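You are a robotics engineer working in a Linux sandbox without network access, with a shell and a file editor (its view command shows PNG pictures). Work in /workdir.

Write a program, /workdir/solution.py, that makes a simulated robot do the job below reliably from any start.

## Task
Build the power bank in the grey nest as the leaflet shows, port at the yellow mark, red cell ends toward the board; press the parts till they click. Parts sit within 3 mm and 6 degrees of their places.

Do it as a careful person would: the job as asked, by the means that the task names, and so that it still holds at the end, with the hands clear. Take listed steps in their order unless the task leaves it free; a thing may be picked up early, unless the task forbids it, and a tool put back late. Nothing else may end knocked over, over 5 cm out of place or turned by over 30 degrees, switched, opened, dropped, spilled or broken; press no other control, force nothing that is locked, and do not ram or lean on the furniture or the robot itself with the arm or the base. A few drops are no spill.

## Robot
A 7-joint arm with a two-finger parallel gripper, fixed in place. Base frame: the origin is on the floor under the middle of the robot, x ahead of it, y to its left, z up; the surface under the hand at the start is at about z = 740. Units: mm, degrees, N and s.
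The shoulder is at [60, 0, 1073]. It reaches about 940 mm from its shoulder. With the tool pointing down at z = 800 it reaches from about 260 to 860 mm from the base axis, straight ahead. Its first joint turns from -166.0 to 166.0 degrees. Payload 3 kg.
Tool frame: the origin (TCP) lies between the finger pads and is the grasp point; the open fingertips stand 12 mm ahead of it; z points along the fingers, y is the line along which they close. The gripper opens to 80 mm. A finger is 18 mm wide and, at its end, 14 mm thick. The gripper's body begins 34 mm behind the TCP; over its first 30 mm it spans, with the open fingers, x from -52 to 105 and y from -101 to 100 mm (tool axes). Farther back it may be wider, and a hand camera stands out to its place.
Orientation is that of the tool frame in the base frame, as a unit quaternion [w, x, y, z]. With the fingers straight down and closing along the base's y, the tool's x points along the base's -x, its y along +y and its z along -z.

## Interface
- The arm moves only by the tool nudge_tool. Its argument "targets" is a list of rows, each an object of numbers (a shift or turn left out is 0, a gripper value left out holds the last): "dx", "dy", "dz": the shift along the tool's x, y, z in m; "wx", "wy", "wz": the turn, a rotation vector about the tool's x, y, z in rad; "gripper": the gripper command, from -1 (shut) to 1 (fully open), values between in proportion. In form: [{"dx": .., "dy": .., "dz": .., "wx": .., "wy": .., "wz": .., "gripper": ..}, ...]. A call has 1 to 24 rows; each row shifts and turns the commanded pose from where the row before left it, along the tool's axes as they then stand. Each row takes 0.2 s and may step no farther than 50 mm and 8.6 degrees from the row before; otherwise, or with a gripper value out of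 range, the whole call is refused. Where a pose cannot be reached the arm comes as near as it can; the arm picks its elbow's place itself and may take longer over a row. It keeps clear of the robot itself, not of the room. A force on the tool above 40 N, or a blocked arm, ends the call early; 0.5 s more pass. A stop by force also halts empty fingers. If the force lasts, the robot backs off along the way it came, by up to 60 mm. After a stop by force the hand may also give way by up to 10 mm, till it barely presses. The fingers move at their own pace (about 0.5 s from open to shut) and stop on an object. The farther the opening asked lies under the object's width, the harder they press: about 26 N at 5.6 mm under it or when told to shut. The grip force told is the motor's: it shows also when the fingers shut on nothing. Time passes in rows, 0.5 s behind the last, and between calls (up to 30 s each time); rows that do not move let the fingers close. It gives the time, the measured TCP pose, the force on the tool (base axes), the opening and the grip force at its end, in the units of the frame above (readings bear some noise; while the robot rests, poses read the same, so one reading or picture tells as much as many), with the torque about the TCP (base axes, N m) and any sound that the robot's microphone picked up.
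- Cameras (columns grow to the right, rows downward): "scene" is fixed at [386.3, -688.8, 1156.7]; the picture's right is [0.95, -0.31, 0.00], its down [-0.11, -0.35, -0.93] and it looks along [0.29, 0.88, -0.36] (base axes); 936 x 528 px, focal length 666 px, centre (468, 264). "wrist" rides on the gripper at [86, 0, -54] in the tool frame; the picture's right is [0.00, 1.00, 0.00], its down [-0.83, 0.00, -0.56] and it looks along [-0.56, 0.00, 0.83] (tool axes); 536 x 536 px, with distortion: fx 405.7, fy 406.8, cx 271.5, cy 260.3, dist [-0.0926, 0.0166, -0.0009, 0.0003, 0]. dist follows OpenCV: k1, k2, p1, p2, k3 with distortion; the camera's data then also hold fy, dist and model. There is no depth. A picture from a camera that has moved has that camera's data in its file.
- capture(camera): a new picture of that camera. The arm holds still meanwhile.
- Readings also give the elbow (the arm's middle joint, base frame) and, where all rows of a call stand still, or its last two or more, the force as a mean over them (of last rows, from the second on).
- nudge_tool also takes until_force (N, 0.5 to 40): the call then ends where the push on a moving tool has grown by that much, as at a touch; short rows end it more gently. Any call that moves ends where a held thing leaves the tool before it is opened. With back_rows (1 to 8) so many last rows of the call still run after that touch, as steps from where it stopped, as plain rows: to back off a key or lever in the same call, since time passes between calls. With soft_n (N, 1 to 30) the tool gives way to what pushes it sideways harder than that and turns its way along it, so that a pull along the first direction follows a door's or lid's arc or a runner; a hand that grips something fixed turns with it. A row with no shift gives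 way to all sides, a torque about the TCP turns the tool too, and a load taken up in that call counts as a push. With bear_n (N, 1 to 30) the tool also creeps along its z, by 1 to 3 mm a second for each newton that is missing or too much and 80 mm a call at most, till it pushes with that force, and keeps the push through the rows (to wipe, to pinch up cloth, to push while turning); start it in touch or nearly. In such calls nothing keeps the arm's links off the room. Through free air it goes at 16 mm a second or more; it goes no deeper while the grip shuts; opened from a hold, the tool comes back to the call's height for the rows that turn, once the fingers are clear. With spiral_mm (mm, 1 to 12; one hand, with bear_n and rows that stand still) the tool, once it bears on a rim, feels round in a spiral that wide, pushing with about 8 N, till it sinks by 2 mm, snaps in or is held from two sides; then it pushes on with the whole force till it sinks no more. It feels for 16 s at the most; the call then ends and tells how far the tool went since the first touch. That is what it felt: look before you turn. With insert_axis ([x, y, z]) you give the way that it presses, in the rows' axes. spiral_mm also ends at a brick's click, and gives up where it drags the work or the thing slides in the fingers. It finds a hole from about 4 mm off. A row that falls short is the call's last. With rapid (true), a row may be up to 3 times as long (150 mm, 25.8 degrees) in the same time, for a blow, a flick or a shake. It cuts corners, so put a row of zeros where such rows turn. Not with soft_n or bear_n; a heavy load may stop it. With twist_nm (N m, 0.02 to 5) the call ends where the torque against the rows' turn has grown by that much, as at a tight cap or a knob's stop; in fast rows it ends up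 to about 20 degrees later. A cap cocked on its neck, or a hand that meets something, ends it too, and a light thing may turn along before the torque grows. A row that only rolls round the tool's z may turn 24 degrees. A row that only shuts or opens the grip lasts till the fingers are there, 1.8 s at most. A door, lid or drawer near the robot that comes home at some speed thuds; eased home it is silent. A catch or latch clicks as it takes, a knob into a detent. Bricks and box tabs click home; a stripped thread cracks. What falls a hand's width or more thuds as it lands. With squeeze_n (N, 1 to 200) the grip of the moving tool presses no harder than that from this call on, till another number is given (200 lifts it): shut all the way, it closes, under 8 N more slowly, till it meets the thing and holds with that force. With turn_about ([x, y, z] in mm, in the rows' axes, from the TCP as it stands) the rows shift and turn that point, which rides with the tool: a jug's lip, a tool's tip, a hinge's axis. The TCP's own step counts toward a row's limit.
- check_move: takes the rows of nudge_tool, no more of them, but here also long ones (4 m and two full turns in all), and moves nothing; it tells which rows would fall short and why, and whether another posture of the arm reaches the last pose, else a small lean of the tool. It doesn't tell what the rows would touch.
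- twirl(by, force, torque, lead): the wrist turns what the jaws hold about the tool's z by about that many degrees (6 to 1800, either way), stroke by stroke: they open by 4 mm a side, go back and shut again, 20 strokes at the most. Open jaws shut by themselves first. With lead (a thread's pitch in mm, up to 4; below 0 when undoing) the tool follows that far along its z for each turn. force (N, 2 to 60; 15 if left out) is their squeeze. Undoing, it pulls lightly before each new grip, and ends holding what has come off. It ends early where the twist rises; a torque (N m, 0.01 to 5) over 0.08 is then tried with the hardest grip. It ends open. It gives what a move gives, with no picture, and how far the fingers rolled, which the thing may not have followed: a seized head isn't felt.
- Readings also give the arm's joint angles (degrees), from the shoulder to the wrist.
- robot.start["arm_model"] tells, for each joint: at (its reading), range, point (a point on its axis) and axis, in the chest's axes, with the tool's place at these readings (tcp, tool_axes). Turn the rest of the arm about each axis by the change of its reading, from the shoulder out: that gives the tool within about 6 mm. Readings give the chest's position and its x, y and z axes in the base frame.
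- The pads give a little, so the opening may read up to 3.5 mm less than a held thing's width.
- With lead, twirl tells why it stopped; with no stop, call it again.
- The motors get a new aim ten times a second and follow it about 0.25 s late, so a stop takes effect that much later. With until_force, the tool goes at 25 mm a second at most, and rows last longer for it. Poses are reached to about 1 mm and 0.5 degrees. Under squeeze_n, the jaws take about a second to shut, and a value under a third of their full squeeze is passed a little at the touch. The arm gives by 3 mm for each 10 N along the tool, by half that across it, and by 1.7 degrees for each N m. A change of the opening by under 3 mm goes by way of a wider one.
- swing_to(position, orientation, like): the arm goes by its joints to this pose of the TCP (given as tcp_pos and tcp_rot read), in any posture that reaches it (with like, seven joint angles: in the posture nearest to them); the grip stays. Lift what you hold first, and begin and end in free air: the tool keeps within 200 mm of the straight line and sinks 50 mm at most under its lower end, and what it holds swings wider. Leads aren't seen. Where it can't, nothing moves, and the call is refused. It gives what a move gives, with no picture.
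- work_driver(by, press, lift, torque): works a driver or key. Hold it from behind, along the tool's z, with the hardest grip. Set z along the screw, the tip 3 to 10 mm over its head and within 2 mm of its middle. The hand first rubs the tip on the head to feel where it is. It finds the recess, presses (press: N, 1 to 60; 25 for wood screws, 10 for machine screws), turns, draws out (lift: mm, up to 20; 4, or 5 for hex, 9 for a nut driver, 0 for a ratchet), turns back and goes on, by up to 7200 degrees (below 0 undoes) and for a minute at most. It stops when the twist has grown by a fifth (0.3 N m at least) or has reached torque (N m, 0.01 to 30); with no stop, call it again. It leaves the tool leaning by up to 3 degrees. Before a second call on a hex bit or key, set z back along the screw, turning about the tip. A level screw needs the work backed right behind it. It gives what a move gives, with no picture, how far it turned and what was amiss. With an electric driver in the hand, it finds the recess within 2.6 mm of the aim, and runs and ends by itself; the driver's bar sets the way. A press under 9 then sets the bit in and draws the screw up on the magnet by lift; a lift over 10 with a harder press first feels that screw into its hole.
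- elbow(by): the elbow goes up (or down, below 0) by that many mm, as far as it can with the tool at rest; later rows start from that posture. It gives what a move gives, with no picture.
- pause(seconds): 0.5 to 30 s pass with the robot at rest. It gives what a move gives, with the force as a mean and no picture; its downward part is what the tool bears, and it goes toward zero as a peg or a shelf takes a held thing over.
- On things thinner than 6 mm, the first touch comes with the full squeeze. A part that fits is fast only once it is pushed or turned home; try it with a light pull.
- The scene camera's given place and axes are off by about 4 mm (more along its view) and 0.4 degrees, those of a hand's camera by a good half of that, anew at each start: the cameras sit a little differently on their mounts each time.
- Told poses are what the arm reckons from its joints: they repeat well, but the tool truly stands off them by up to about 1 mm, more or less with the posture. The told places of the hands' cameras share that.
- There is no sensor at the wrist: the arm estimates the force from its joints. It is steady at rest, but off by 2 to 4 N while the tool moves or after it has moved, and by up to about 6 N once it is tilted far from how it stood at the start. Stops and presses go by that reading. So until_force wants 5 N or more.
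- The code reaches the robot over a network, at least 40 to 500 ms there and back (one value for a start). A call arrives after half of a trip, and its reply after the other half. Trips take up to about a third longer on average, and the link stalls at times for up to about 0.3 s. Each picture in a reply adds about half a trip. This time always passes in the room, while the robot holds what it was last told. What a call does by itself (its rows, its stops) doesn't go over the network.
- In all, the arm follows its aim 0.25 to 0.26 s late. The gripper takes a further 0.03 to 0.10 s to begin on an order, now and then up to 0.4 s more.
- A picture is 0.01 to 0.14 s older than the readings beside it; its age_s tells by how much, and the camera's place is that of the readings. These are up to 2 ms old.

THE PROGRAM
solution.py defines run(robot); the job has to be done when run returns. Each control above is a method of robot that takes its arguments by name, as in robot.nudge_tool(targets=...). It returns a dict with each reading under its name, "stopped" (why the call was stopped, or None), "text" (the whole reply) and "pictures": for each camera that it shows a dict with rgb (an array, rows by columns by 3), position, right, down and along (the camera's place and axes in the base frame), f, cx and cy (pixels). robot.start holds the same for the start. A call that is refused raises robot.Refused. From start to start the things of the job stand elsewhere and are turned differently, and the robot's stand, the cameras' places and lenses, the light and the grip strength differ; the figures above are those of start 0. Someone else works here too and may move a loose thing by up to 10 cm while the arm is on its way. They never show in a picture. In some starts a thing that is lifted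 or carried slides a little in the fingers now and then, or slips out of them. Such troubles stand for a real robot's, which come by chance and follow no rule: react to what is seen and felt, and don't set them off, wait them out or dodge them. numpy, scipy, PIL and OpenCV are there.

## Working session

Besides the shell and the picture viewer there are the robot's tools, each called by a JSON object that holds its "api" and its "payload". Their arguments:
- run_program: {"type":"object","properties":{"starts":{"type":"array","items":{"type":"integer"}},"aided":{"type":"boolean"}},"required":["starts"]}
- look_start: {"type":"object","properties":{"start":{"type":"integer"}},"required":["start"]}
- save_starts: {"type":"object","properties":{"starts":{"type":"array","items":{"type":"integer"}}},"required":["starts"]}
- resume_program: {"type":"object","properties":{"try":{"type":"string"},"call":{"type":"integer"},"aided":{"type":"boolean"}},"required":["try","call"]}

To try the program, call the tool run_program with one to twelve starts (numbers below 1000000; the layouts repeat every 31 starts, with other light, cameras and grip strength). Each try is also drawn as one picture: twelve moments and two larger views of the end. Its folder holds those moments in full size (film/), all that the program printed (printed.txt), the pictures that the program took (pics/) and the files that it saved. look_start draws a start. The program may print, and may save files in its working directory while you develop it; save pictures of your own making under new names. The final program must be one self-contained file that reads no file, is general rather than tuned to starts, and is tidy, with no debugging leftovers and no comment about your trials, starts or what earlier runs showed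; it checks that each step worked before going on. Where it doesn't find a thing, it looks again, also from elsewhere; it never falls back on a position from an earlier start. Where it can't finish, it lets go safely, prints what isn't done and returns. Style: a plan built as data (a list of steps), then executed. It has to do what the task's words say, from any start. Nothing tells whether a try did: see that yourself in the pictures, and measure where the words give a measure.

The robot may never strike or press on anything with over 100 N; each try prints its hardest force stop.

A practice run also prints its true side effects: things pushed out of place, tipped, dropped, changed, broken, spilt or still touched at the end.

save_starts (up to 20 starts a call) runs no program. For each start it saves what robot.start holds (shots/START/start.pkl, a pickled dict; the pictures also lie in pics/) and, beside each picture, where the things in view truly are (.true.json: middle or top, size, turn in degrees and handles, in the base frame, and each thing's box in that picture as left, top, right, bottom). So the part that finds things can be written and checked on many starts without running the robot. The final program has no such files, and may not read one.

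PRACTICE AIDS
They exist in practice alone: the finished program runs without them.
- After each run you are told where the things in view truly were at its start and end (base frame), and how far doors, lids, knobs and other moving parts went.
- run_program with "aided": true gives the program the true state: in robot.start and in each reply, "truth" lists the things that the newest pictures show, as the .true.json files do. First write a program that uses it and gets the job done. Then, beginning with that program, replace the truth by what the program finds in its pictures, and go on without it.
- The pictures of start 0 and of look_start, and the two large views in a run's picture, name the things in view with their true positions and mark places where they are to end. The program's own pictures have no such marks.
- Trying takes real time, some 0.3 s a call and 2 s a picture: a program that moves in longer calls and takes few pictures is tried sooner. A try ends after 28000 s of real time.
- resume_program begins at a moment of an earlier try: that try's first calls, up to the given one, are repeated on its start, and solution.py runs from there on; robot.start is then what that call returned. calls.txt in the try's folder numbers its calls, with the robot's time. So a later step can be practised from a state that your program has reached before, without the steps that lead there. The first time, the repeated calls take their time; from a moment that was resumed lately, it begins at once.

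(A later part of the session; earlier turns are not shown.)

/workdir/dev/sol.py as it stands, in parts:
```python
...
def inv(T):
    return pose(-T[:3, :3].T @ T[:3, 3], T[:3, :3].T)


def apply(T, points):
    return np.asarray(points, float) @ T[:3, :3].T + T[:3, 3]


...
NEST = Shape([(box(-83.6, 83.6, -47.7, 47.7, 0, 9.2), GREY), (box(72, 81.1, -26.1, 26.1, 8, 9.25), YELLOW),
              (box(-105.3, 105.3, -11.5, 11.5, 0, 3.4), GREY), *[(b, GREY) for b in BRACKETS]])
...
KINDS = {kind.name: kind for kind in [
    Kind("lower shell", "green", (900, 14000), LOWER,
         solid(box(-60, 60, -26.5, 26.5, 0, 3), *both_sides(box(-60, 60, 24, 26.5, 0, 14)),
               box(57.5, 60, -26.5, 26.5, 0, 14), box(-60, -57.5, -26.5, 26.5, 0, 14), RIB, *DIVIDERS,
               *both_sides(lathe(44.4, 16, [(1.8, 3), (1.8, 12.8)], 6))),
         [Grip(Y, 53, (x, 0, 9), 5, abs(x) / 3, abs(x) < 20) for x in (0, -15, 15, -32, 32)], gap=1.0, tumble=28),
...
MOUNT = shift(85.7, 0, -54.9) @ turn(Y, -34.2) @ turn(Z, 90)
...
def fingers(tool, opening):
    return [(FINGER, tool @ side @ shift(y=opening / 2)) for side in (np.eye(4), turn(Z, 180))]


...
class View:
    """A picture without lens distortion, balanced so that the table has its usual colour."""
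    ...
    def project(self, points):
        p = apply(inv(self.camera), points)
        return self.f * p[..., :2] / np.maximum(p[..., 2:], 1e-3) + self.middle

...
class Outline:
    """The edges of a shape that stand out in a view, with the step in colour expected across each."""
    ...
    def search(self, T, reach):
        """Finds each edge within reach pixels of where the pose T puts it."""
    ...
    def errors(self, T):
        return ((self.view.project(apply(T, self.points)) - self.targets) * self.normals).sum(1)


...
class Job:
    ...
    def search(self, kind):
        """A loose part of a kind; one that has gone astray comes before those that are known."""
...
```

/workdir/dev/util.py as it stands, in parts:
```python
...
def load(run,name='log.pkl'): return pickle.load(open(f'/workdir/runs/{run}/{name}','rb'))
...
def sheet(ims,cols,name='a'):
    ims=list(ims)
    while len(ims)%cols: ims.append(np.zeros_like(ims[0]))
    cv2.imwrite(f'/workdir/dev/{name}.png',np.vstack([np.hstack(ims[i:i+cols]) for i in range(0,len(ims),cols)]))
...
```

```bash
cd /workdir/dev; awk '/DONE display/{f=1} f' ../runs/020_start3/log.txt | sed -n 1,50p | cut -c1-200 | grep -v " trim \|PIC" ; echo; awk '/DONE lower/{f=1} f' ../runs/020_start4/log.txt | grep -v " trim \|PIC" | sed -n 8,34p | cut -c1-200
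cat > ov.py <<'E'
import sys
from util import *
import sol
from sol import *
# ov.py run pic[,pic..] name [half]  : overlay of the last logged fit of a name in these pictures
r=sys.argv[1]; ns=[int(x) for x in sys.argv[2].split(',')]; name=sys.argv[3]; H=int(sys.argv[4]) if len(sys.argv)>4 else 0
P,L=load(r,'dev.pkl'); ims=[]
for n in ns:
    v=View(P[n][0]); v.camera=v.told@P[n][2]; v.hand=fingers(v.told@inv(MOUNT),P[n][1])
    c=[l for l in L if l[0]==n and l[2]==name]
    T=c[-1][3]; sh=KINDS[name].shape if name in KINDS else NEST
    o=Outline(v,sh,T); o.search(T,2); px=v.project(apply(T,o.points)); ok=(o.weights>0)&(np.abs(o.errors(T))<1)
    cc=v.project(apply(T,sh.corners)); m=(cc.min(0)+cc.max(0))/2; h=H or np.ptp(cc,axis=0).max()/2+15; k=520/(2*h)
    M=np.array([[k,0,-(m[0]-h)*k],[0,k,-(m[1]-h)*k]])
    im=cv2.warpAffine((255*np.clip(v.image/200,0,1)**0.7).astype(np.uint8)[:,:,::-1],M,(520,520),flags=cv2.INTER_CUBIC)
    for p,g in zip(px,ok): cv2.circle(im,tuple(np.round(M@[*p,1]).astype(int).tolist()),1,(0,255,255) if g else (0,0,255),-1)
    cv2.putText(im,f'{n} {c[-1][1]} {ok.mean():.2f}',(5,15),0,.5,(255,255,255)); ims.append(im)
sheet(ims,min(3,len(ims)))
E
```

```text
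DONE display module clicks 3 cpu 13
  t315.1 travel n24 at [765.3, -22.6, 807.2] err [-0.0, 0.2, -0.0, 0.5, 0.1, 0.1] F [-0.9, -1.5, -0.2] op 64.6  J [19, 51, -26, 87, 27, 48, 70]
    fit measure upper shell pic 51 q 0.48 d [0.27, 1.96, -0.71, -0.06, 0.04, -0.35] -> [765.72, -20.86, 739.51] yaw 93.26 tilt 0.1
  t318.2 pick n5 at [765.2, -21.5, 774.7] err [-0.5, -0.6, 0.2, -0.1, 0.1, -0.0] F [-0.8, 0.3, -0.9] op 64.6 {'until_force': 10}
    fit measure upper shell pic 52 q 0.47 d [0.35, 2.06, -0.39, -0.04, -0.96, -0.34] -> [765.99, -20.76, 739.84] yaw 93.26 tilt 1.1
    fit measure upper shell pic 52 q 0.47 d [0.06, -0.23, 0.05, -0.04, 0.1, 0.02] -> [766.03, -20.99, 739.88] yaw 93.28 tilt 1.0
  t322.1 pick n2 at [765.9, -21.0, 758.8] err [0.3, -0.3, -0.1, 0.0, -0.1, -0.3] F [-1.3, -0.2, 0.0] op 64.6 {'until_force': 10}
    fit measure upper shell pic 53 q 0.47 d [0.34, 1.88, -0.53, -0.16, 0.42, -0.33] -> [765.71, -20.96, 739.69] yaw 93.27 tilt 0.4
    fit measure upper shell pic 53 q 0.56 d [-0.02, -0.04, 0.02, -0.02, 0.05, -0.02] -> [765.68, -21.0, 739.72] yaw 93.26 tilt 0.4
  t324.4 pick n0 at [765.8, -20.9, 758.1] err [] F [-1.0, -0.3, -0.3] op 52.0 
  t326.5 pick n4 at [765.9, -20.6, 778.0] err [0.1, 0.3, -0.1, 0.0, -0.0, -0.0] F [-1.2, -0.7, -1.9] op 52.0 
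    fit check_hold upper shell pic 54 q 0.52 d [-0.14, 0.03, -0.16, 0.77, -0.05, -0.36] -> [766.29, -21.09, 759.76] yaw 93.28 tilt 0.4
  t328.2 travel n2 at [765.6, -21.7, 800.2] err [-0.4, -0.8, 0.1, 0.0, -0.0, -0.0] F [-0.1, 0.0, -1.7] op 52.0  J [19, 51, -25, 88, 27, 46, 70]
  t335.1 travel n24 at [679.5, 188.7, 802.2] err [-0.3, -0.4, 0.1, 0.1, -0.2, -0.3] F [-0.6, -0.7, -1.3] op 52.0  J [9, 40, 9, 104, -9, 38, -67]
    fit check_hold upper shell pic 55 q 0.53 d [-0.11, 0.04, -0.15, 0.75, -0.02, -0.36] -> [679.38, 189.55, 783.42] yaw -90.28 tilt 0.4
    fit measure_build nest pic 55 q 0.58 d [-0.07, 0.52, -0.53, 0.06, -0.06, -0.04] -> [680.59, 189.04, 740.54] yaw -90.03 tilt 0.1
    fit measure_build whole pic 55 q 0.00 d [-0.0, 0.0, 0.0, 0.0, 0.0, 0.0] -> [680.58, 189.05, 749.64] yaw -90.03 tilt 0.1
  t337.9 insert n2 at [680.6, 189.6, 791.5] err [0.6, 0.4, 1.5, 0.5, -0.2, 0.3] F [-1.3, -0.3, 2.2] op 52.0 {'until_force': 10}
    fit check_hold upper shell pic 56 q 0.52 d [-0.07, 0.01, -0.17, 0.49, 0.02, -0.35] -> [680.33, 189.69, 773.38] yaw -89.72 tilt 0.2
    fit measure_build nest pic 56 q 0.56 d [-0.35, 0.48, -0.63, -0.11, -0.25, -0.05] -> [680.34, 188.98, 740.44] yaw -90.04 tilt 0.3
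    fit measure_build whole pic 56 q 0.00 d [-0.0, 0.0, 0.0, 0.0, 0.0, 0.0] -> [680.31, 189.01, 749.54] yaw -90.04 tilt 0.3
  !! None stopped in row 8: the force on the tool changed by as much as was asked; the commanded pose now lies on the row's line, as far along as the tool got
  t348.0 insert n8 at [678.9, 188.5, 786.2] err [-0.6, -0.8, 7.6, -0.5, 0.1, 0.2] F [-1.8, -0.6, 3.1] op 52.2 {'until_force': 12}
  t349.7 let_go n0 at [678.4, 188.5, 785.8] err [] F [-0.7, -1.5, 0.6] op 56.3 
  t351.9 let_go n4 at [677.8, 187.7, 809.8] err [-0.6, -0.8, -1.0, 0.0, 0.0, 0.2] F [0.2, -0.2, -1.6] op 56.3 
    fit insert upper shell pic 57 q 0.55 d [-0.34, -0.66, 5.73, 7.82, 0.99, -0.24] -> [679.01, 190.15, 767.21] yaw -90.35 tilt 7.5
>> upper shell: the upper shell does not stand in its seat
  t355.9 travel n11 at [611.4, 168.5, 916.8] err [0.5, 0.0, 0.1, -0.1, 0.1, -0.1] F [-1.0, 0.2, -0.6] op 80.1  J [19, 17, -2, 121, 1, 42, 0]
  t358.6 travel n4 at [674.6, 179.1, 857.2] err [-0.3, 0.4, 0.1, 0.5, 0.1, 0.2] F [-1.3, 0.4, -1.2] op 80.1  J [18, 32, -2, 107, 2, 41, -1]
  t361.9 travel n7 at [686.8, 164.2, 857.3] err [0.2, 0.1, 0.3, 0.1, -0.1, -0.1] F [0.3, -1.0, -0.8] op 80.1  J [9, 33, 6, 105, -5, 42, -43]
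    locate upper shell pics [59, 60] mid [678.0, 181.0, 782.0] n 24 flat True q 0.38 merit 450 ([690.4, 182.0, 752.1], '[690.43, 182.06, 740.91] yaw 86.40 tilt 0.2')
    locate upper shell pics [59, 60] mid [678.0, 181.0, 782.0] n 241 flat False q 0.90 merit 3571 ([679.2, 177.1, 777.3], '[679.23, 178.56, 766.18] yaw -90.47 tilt 7.7')
INSPECT upper shell [698. 186. 750.] ([679.2, 177.1, 777.3], '[679.23, 178.56, 766.18] yaw -90.47 tilt 7.7', False) truth [('lower s', [680.0, 190.0, 759.0], -90.0, 0), ('circuit', [679.0, 150.0, 762.

    fit measure cell pic 19 q 0.65 d [-3.66, -2.37, 3.27, -1.88, 3.16, -0.31] -> [767.48, 378.75, 753.75] yaw -60.40 tilt 3.7
    fit measure cell pic 19 q 0.72 d [-0.39, 0.07, 0.24, -0.03, -0.01, -0.06] -> [767.09, 378.82, 753.99] yaw -60.46 tilt 0.1
  t108.2 pick n0 at [766.8, 378.0, 765.8] err [] F [0.3, 2.2, 1.4] op 69.5 
  t110.3 pick n4 at [766.8, 378.0, 786.3] err [0.0, 0.0, 0.5, 0.0, -0.0, -0.0] F [-0.4, 0.5, -0.9] op 69.5 
    fit check_hold cell pic 20 q 0.97 d [0.36, 0.22, -0.4, 0.12, -0.1, -0.01] -> [767.36, 378.59, 774.66] yaw -60.54 tilt 0.1
  t111.8 travel n1 at [766.6, 377.9, 795.3] err [-0.3, -0.2, -0.9, -0.0, 0.0, -0.0] F [0.3, 1.3, -0.7] op 69.5  J [33, 69, -9, 51, 10, 57, -5]
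  t115.1 travel n10 at [743.4, 205.8, 802.6] err [0.2, 0.8, 0.6, 0.1, 0.1, 0.2] F [0.7, 0.1, 0.9] op 69.5  J [31, 50, -17, 86, 18, 46, 6]
    fit check_hold cell pic 21 q 0.70 d [0.37, 0.21, -0.47, 0.2, -1.17, 0.23] -> [743.15, 205.9, 790.94] yaw -90.06 tilt 2.0
    fit measure_build nest pic 21 q 0.74 d [-0.11, -0.15, -0.05, 0.24, 0.07, 0.09] -> [730.54, 189.93, 740.12] yaw -89.96 tilt 0.2
    fit measure_build whole pic 21 q 0.87 d [0.69, 0.64, 0.49, -0.16, -0.1, -0.06] -> [731.28, 190.53, 749.71] yaw -90.02 tilt 0.1
  t117.5 insert n2 at [744.1, 204.8, 791.3] err [0.4, -0.5, 0.3, 0.2, 0.1, 0.0] F [-0.1, 1.8, -0.6] op 69.5 {'until_force': 10}
    fit check_hold cell pic 22 q 0.54 d [0.49, 0.27, -0.65, 0.08, 0.76, 0.26] -> [744.14, 205.19, 779.94] yaw -90.08 tilt 3.9
    fit measure_build nest pic 22 q 0.76 d [0.07, -0.15, -0.03, 0.2, -0.06, 0.08] -> [730.74, 189.93, 740.15] yaw -89.97 tilt 0.1
    fit measure_build whole pic 22 q 0.85 d [0.66, 0.61, 0.56, -0.13, -0.12, -0.03] -> [731.42, 190.51, 749.81] yaw -90.00 tilt 0.1
  t128.0 insert n9 at [743.5, 205.5, 781.8] err [-0.4, 0.2, 1.8, 0.1, -0.2, -0.0] F [-0.4, 1.6, 3.4] op 69.5 {'until_force': 12}
  t129.6 let_go n0 at [743.3, 205.4, 779.6] err [] F [-1.2, 0.8, 0.5] op 76.1 
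  !! None stopped in row 3: the held thing left the tool; the commanded pose is now the measured one
  t130.8 let_go n4 at [743.6, 205.6, 786.2] err [0.3, 0.2, -18.4, 0.1, -0.1, 0.0] F [0.7, -0.6, 2.1] op 73.1 
>> first cell: stopped in row 3: the held thing left the tool; the commanded pose is now the measured one
  t133.1 travel n5 at [674.6, 184.7, 916.9] err [-0.6, -0.4, 0.2, 0.0, -0.2, -0.1] F [0.8, 0.3, 0.7] op 80.0  J [33, 27, -18, 106, 11, 48, -7]
  t135.8 travel n4 at [750.7, 216.2, 832.8] err [-0.5, 0.2, -0.9, -0.1, 0.2, -0.2] F [0.2, 2.4, 0.5] op 80.0  J [28, 49, -14, 82, 13, 51, -7]
  t139.0 travel n7 at [755.8, 211.3, 834.3] err [0.4, 0.2, 0.6, 0.4, 0.1, 0.1] F [-0.2, 2.7, 0.7] op 80.0  J [22, 48, -7, 82, 7, 50, -49]
    locate cell pics [24, 25] mid [742.0, 213.0, 775.0] n 24 flat True q 0.25 merit 100 ([756.7, 213.9, 752.1], '[756.66, 213.79, 752.14] yaw -89.93 tilt 0.4')
    locate cell pics [24, 25] mid [742.0, 213.0, 775.0] n 84 flat False q 0.87 merit 720 ([743.5, 205.9, 770.3], '[743.52, 205.82, 770.32] yaw -89.58 tilt 8.2')
INSPECT cell [759. 219. 750.] ([743.5, 205.9, 770.3], '[743.52, 205.82, 770.32] yaw -89.58 tilt 8.2', False) truth [('lower s', [730.0, 190.0, 759.0], -90.0, 0), ('battery', [743.0, 206.0, 770.0], -90
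  t145.1 travel n5 at [743.9, 205.5, 807.2] err [0.1, -0.1, -0.9, 0.1, -0.2, -0.0] F [0.5, -0.1, 0.5] op 0.0  J [18, 48, -1, 86, 1, 46, -74]
  t146.8 press n2 at [744.1, 205.4, 798.6] err [0.3, -0.2, 0.5, -0.3, 0.3, -0.0] F [0.0, -0.8, -0.2] op 0.0 {'until_force': 10}
```

```bash
cd /workdir/dev; export OMP_NUM_THREADS=1 OPENBLAS_NUM_THREADS=1; grep -h "let_go n0" ../runs/020_start*/log.txt | awk '{print $NF}' | tr '\n' ' '; echo; grep -h " board pic" ../runs/020_start2/log.txt | cut -c1-150; grep -h "locate upper" ../runs/020_start3/log.txt | head -3;  grep -h "whole" ../runs/020_start0/log.txt | cut -c1-110
```

```text
56.2 73.5 29.0 73.5 17.0 23.0 56.2 16.2 56.1 73.4 28.9 73.4 16.7 22.8 56.1 16.7 55.9 73.3 73.3 16.7 22.8 56.3 55.9 16.0 56.1 76.1 73.4 16.8 23.0 56.4 16.6 56.4 73.4 73.4 17.0 23.0 56.4 16.6 56.4 73.6 73.6 17.0 23.0 56.4 16.6 
    locate board pics [1] mid [582.0, -50.0, 750.0] n 24 flat True q 0.88 merit 230 ([573.5, -56.1, 746.2], '[573.39, -56.02, 740.14] yaw -38.84 tilt 
    locate board pics [1] mid [560.0, -68.0, 750.0] n 24 flat True q 0.00 merit 0 None
    fit measure board pic 39 q 0.85 d [-0.36, 0.05, -0.01, -0.06, -0.1, -0.08] -> [573.04, -55.98, 740.13] yaw -38.92 tilt 0.1
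    fit measure board pic 40 q 0.81 d [-0.22, 0.17, -0.13, -0.06, -0.23, -0.07] -> [573.19, -55.86, 740.01] yaw -38.91 tilt 0.3
    fit measure board pic 40 q 0.86 d [-0.0, 0.14, 0.08, 0.0, -0.03, 0.01] -> [573.19, -55.71, 740.09] yaw -38.89 tilt 0.3
    fit measure board pic 41 q 0.79 d [-0.19, 0.22, -0.13, -0.1, -0.38, 0.03] -> [573.24, -55.81, 740.0] yaw -38.81 tilt 0.4
    fit measure board pic 41 q 0.77 d [-0.01, 0.09, 0.05, -0.04, -0.09, 0.05] -> [573.23, -55.73, 740.05] yaw -38.76 tilt 0.5
    fit check_hold board pic 42 q 0.76 d [-0.03, -0.21, -0.07, -0.01, -0.28, -0.09] -> [573.24, -56.33, 759.75] yaw -39.07 tilt 0.7
    fit check_hold board pic 43 q 0.56 d [0.01, -0.16, -0.13, 0.01, -0.43, 0.13] -> [679.35, -1.92, 778.74] yaw -89.69 tilt 0.6
    fit check_hold board pic 44 q 0.51 d [0.41, -0.24, -0.41, 0.83, 0.71, 1.08] -> [677.7, -0.93, 766.59] yaw -91.16 tilt 1.0
    fit insert board pic 45 q 0.47 d [0.21, -0.5, -0.02, -1.06, -0.43, 2.04] -> [678.61, -2.01, 756.0] yaw -88.00 tilt 1.4
    locate upper shell pics [1] mid [768.0, -37.0, 750.0] n 24 flat True q 0.67 merit 916 ([765.4, -22.8, 751.4], '[765.45, -22.81, 740.23] yaw 93.60 tilt 0.1')
    locate upper shell pics [3] mid [573.0, 405.0, 750.0] n 24 flat True q 0.86 merit 1545 ([574.5, 406.4, 748.5], '[574.54, 406.33, 737.34] yaw 44.08 tilt 0.1')
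    locate upper shell pics [59, 60] mid [678.0, 181.0, 782.0] n 24 flat True q 0.38 merit 450 ([690.4, 182.0, 752.1], '[690.43, 182.06, 740.91] yaw 86.40 tilt 0.2')
    fit measure_build whole pic 21 q 0.89 d [0.61, 0.67, 0.51, -0.11, -0.11, -0.05] -> [681.56, 141.0, 750.13]
    fit measure_build whole pic 22 q 0.86 d [0.61, 0.78, 0.57, -0.17, -0.1, -0.05] -> [681.54, 140.85, 749.87]
    fit measure_build whole pic 32 q 0.81 d [-0.6, 0.29, 0.51, 0.02, -0.09, -0.03] -> [680.39, 140.53, 750.11]
    fit measure_build whole pic 33 q 0.87 d [-0.71, 0.36, 0.56, -0.0, -0.09, -0.09] -> [680.2, 140.59, 750.2] 
    fit measure_build whole pic 39 q 0.87 d [-0.69, -0.47, 0.82, 0.07, -0.04, 0.0] -> [679.82, 140.07, 750.22]
    fit measure_build whole pic 40 q 0.74 d [-0.68, -0.4, 0.85, -0.02, -0.02, 0.03] -> [679.81, 140.39, 750.47
    fit measure_build whole pic 46 q 0.72 d [-0.65, 0.31, 0.6, -0.06, -0.06, 0.01] -> [680.08, 140.97, 750.17]
    fit measure_build whole pic 47 q 0.71 d [-0.64, 0.21, 0.73, -0.01, -0.06, -0.01] -> [679.75, 140.72, 750.2
    fit measure_build whole pic 53 q 0.57 d [-0.67, -0.19, 0.17, 0.01, -0.07, -0.4] -> [679.91, 140.23, 749.19
    fit measure_build whole pic 54 q 0.64 d [-0.68, -0.4, 0.84, 0.13, -0.05, -0.01] -> [679.99, 140.05, 750.22
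    fit measure_build whole pic 60 q 0.99 d [0.47, 0.37, -0.05, -0.04, 0.06, 0.01] -> [681.03, 140.84, 749.34]
    fit measure_build whole pic 61 q 0.96 d [0.43, 0.28, 0.08, 0.02, 0.04, 0.03] -> [681.05, 140.71, 749.84] y
```

```bash
cd /workdir/dev; export OMP_NUM_THREADS=1 OPENBLAS_NUM_THREADS=1; python3 ov.py 020_start2 40,41,42,43,44,45 board
```

```text
(no output)
```

View /workdir/dev/a.png

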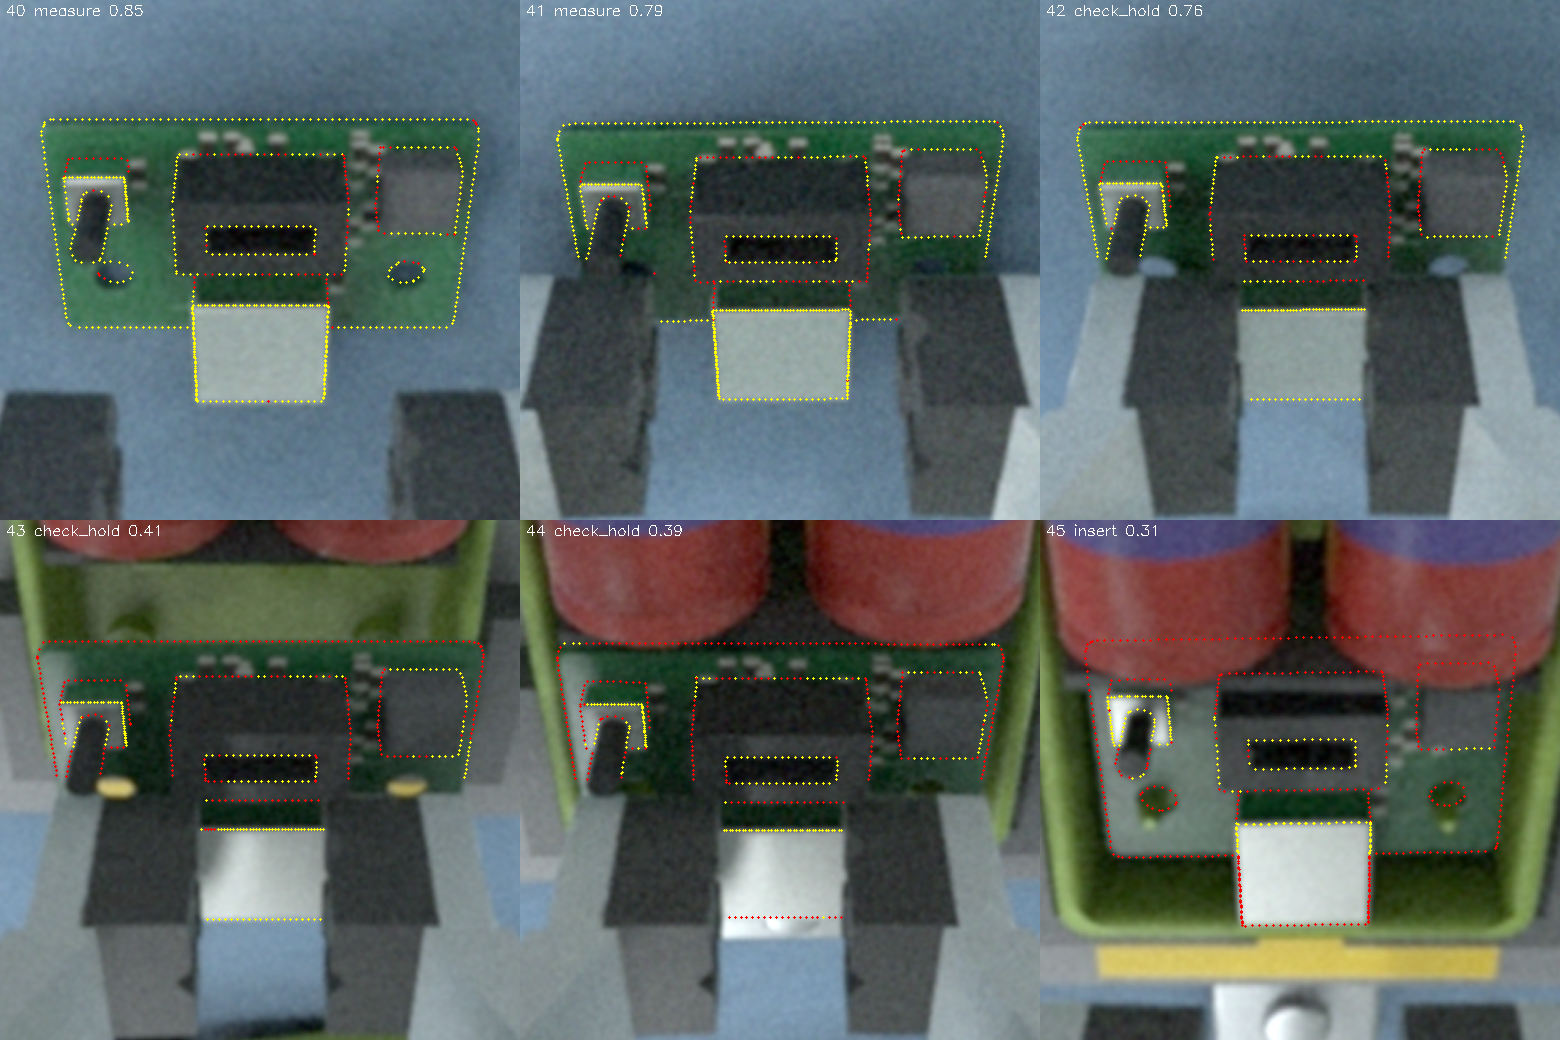

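```bash
cd /workdir/dev; export OMP_NUM_THREADS=1 OPENBLAS_NUM_THREADS=1; awk '/DONE lower/{f=1} /DONE first/{f=0} f' ../runs/020_start3/log.txt | grep -v " trim \|PIC\|measure_b" | cut -c1-220 | head -42
```

```text
DONE lower shell into the nest clicks 0 cpu 5
  t90.8 travel n5 at [712.8, 318.7, 810.1] err [0.6, 0.5, 0.2, -0.2, -0.1, -0.2] F [-0.8, -1.1, -2.2] op 80.1  J [25, 51, 1, 81, -1, 48, -42]
    fit measure cell pic 17 q 0.99 d [-0.81, -0.64, 1.18, -0.31, 0.55, 0.57] -> [711.38, 317.61, 751.09] yaw 160.20 tilt 0.6
  t94.0 pick n4 at [711.2, 317.0, 778.8] err [-0.3, -0.6, -0.3, 0.3, 0.1, 0.2] F [-0.7, -0.5, -1.4] op 80.1 {'until_force': 10}
    fit measure cell pic 18 q 0.98 d [-0.79, -0.6, 1.17, -0.31, 0.48, 0.52] -> [711.4, 317.65, 751.08] yaw 160.15 tilt 0.6
    fit measure cell pic 18 q 0.93 d [0.04, 0.12, -0.12, 0.01, -0.08, -0.08] -> [711.44, 317.77, 750.96] yaw 160.07 tilt 0.3
  t98.0 pick n3 at [711.5, 317.8, 762.9] err [0.0, 0.2, -0.2, -0.1, 0.1, -0.1] F [-0.3, -1.0, -0.9] op 80.1 {'until_force': 10}
    fit measure cell pic 19 q 0.91 d [-0.86, -0.59, 1.24, 0.12, 0.3, 0.61] -> [711.32, 317.65, 751.14] yaw 160.24 tilt 0.3
    fit measure cell pic 19 q 0.92 d [-0.07, 0.22, -0.07, -0.09, -0.1, -0.06] -> [711.26, 317.87, 751.08] yaw 160.17 tilt 0.2
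  t100.3 pick n0 at [711.2, 318.1, 763.2] err [] F [-0.4, -0.9, -0.9] op 69.2 
  !! None stopped in row 7: the held thing left the tool; the commanded pose is now the measured one
  t103.0 pick n4 at [711.7, 318.0, 783.9] err [0.5, -0.1, 0.7, -0.0, 0.0, 0.0] F [-0.6, -0.7, -1.9] op 0.0 
>> first cell: stopped in row 7: the held thing left the tool; the commanded pose is now the measured one
  t103.9 travel n1 at [711.3, 318.1, 786.2] err [-0.4, 0.1, -0.4, -0.0, 0.0, -0.0] F [-0.5, -0.5, -1.6] op 0.0  J [25, 53, 2, 80, -1, 47, -43]
  t106.7 travel n7 at [647.3, 286.2, 916.3] err [0.0, -0.4, -0.4, 0.1, 0.1, -0.1] F [-0.9, -0.3, -0.7] op 79.7  J [32, 28, -6, 103, 4, 49, -3]
  t109.4 travel n4 at [710.8, 310.5, 834.5] err [-0.2, 0.2, 0.7, -0.1, -0.1, 0.3] F [-1.1, 0.4, -1.1] op 79.7  J [30, 47, -5, 84, 5, 50, -3]
  t112.6 travel n7 at [716.2, 306.3, 834.1] err [0.4, 0.3, 0.3, 0.4, -0.3, -0.3] F [-1.9, 0.6, -0.5] op 79.7  J [22, 47, 3, 83, -3, 49, -44]
    locate cell pics [21, 22] mid [714.0, 311.0, 757.0] n 24 flat True q 0.95 merit 513 ([709.5, 317.0, 751.1], '[709.43, 317.02, 751.13] yaw 160.86 tilt 0.1')
    locate cell pics [21, 22] mid [714.0, 311.0, 757.0] n 84 flat False q 0.98 merit 523 ([709.5, 316.9, 751.4], '[709.38, 316.96, 751.38] yaw 160.95 tilt 1.8')
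INSPECT cell [719. 314. 750.] ([709.5, 317.0, 751.1], '[709.43, 317.02, 751.13] yaw 160.86 tilt 0.1', True) truth [('battery', [709.0, 319.0, 751.0], 161.0, 0)]
  t116.6 travel n2 at [709.1, 316.8, 810.6] err [-0.4, -0.2, -0.5, -0.2, 0.0, -0.1] F [-0.2, -0.6, -1.5] op 79.7  J [24, 50, 3, 82, -3, 48, -43]
    fit measure cell pic 23 q 0.99 d [-0.23, -0.2, 0.31, -1.76, 0.87, 0.3] -> [709.2, 316.82, 751.44] yaw 161.16 tilt 2.0
  t119.8 pick n4 at [710.0, 316.5, 779.9] err [0.6, -0.2, 0.5, -0.3, -0.2, 0.0] F [-0.8, -0.3, -0.2] op 79.7 {'until_force': 10}
    fit measure cell pic 24 q 0.97 d [-0.1, -0.03, 0.2, -0.73, 0.4, 0.16] -> [709.33, 317.0, 751.32] yaw 161.02 tilt 0.9
    fit measure cell pic 24 q 0.89 d [0.1, 0.22, -0.21, 0.01, -0.11, -0.05] -> [709.43, 317.21, 751.12] yaw 160.97 tilt 0.2
  t124.9 pick n2 at [709.8, 317.0, 763.6] err [0.4, -0.0, 0.2, 0.0, 0.4, 0.2] F [-0.2, -0.3, -0.5] op 79.7 {'until_force': 10}
    fit measure cell pic 25 q 0.84 d [0.0, 0.23, -0.23, -5.21, 1.59, -0.13] -> [709.43, 317.25, 750.9] yaw 160.73 tilt 5.4
    fit measure cell pic 25 q 0.92 d [0.04, -0.12, -0.12, -0.03, 0.12, 0.04] -> [709.47, 317.13, 750.78] yaw 160.78 tilt 0.1
  t127.2 pick n0 at [709.7, 317.0, 763.1] err [] F [-0.6, -0.3, -1.4] op 69.2 
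  t129.4 pick n4 at [709.7, 317.0, 783.4] err [0.0, 0.0, 0.3, 0.0, 0.0, -0.0] F [-1.3, 0.0, -2.2] op 69.2 
    fit check_hold cell pic 26 q 0.92 d [-0.0, -0.19, 0.02, 0.31, 2.69, 0.04] -> [709.95, 316.95, 771.16] yaw 160.70 tilt 2.6
  t130.9 travel n1 at [709.0, 316.5, 796.7] err [-0.7, -0.3, -0.4, 0.0, 0.0, -0.1] F [-1.3, -0.4, -2.5] op 69.4  J [24, 51, 2, 82, -2, 47, -44]
  t135.2 travel n15 at [694.0, 203.7, 803.2] err [0.9, 0.1, -0.4, 0.2, 0.0, 0.3] F [0.1, -0.8, -1.6] op 69.2  J [-3, 44, 23, 98, -24, 42, -148]
    fit check_hold cell pic 27 q 0.90 d [0.08, -0.19, 2.48, 0.21, 1.35, -0.09] -> [694.04, 204.12, 788.98] yaw -89.59 tilt 1.2
  t137.8 insert n2 at [694.3, 203.9, 795.4] err [0.8, -0.2, 0.2, 0.2, -0.1, 0.3] F [-2.0, -0.9, -1.5] op 69.2 {'until_force': 10}
    fit check_hold cell pic 28 q 0.81 d [0.03, -0.19, 2.49, 0.31, 5.27, 0.06] -> [694.02, 204.04, 780.43] yaw -89.74 tilt 5.2
  t144.9 insert n11 at [694.3, 204.5, 785.0] err [0.6, 0.2, 1.9, -0.1, 0.2, 0.1] F [-2.2, -1.6, 5.2] op 69.2 {'until_force': 12}
  t147.5 let_go n0 at [694.2, 204.5, 785.1] err [] F [-0.5, -0.6, 0.6] op 73.3 
  t149.6 let_go n4 at [693.9, 204.4, 806.9] err [-0.3, -0.1, -3.2, -0.0, 0.0, 0.0] F [-0.6, 0.3, -0.7] op 73.3 
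    fit insert cell pic 29 q 0.98 d [0.72, 0.15, 0.12, -0.38, -1.63, 0.59] -> [694.2, 204.49, 770.41] yaw -89.31 tilt 1.5
  t154.1 travel n13 at [693.2, 204.1, 808.3] err [-0.3, -0.2, -0.5, 0.0, -0.3, 0.1] F [-1.0, -0.7, -0.3] op 0.0  J [11, 41, 7, 100, -8, 39, -68]
  t155.9 press n2 at [693.6, 204.5, 798.7] err [0.1, 0.2, -0.1, 0.2, 0.0, -0.3] F [-1.4, -0.9, -0.7] op 0.0 {'until_force': 10}
```

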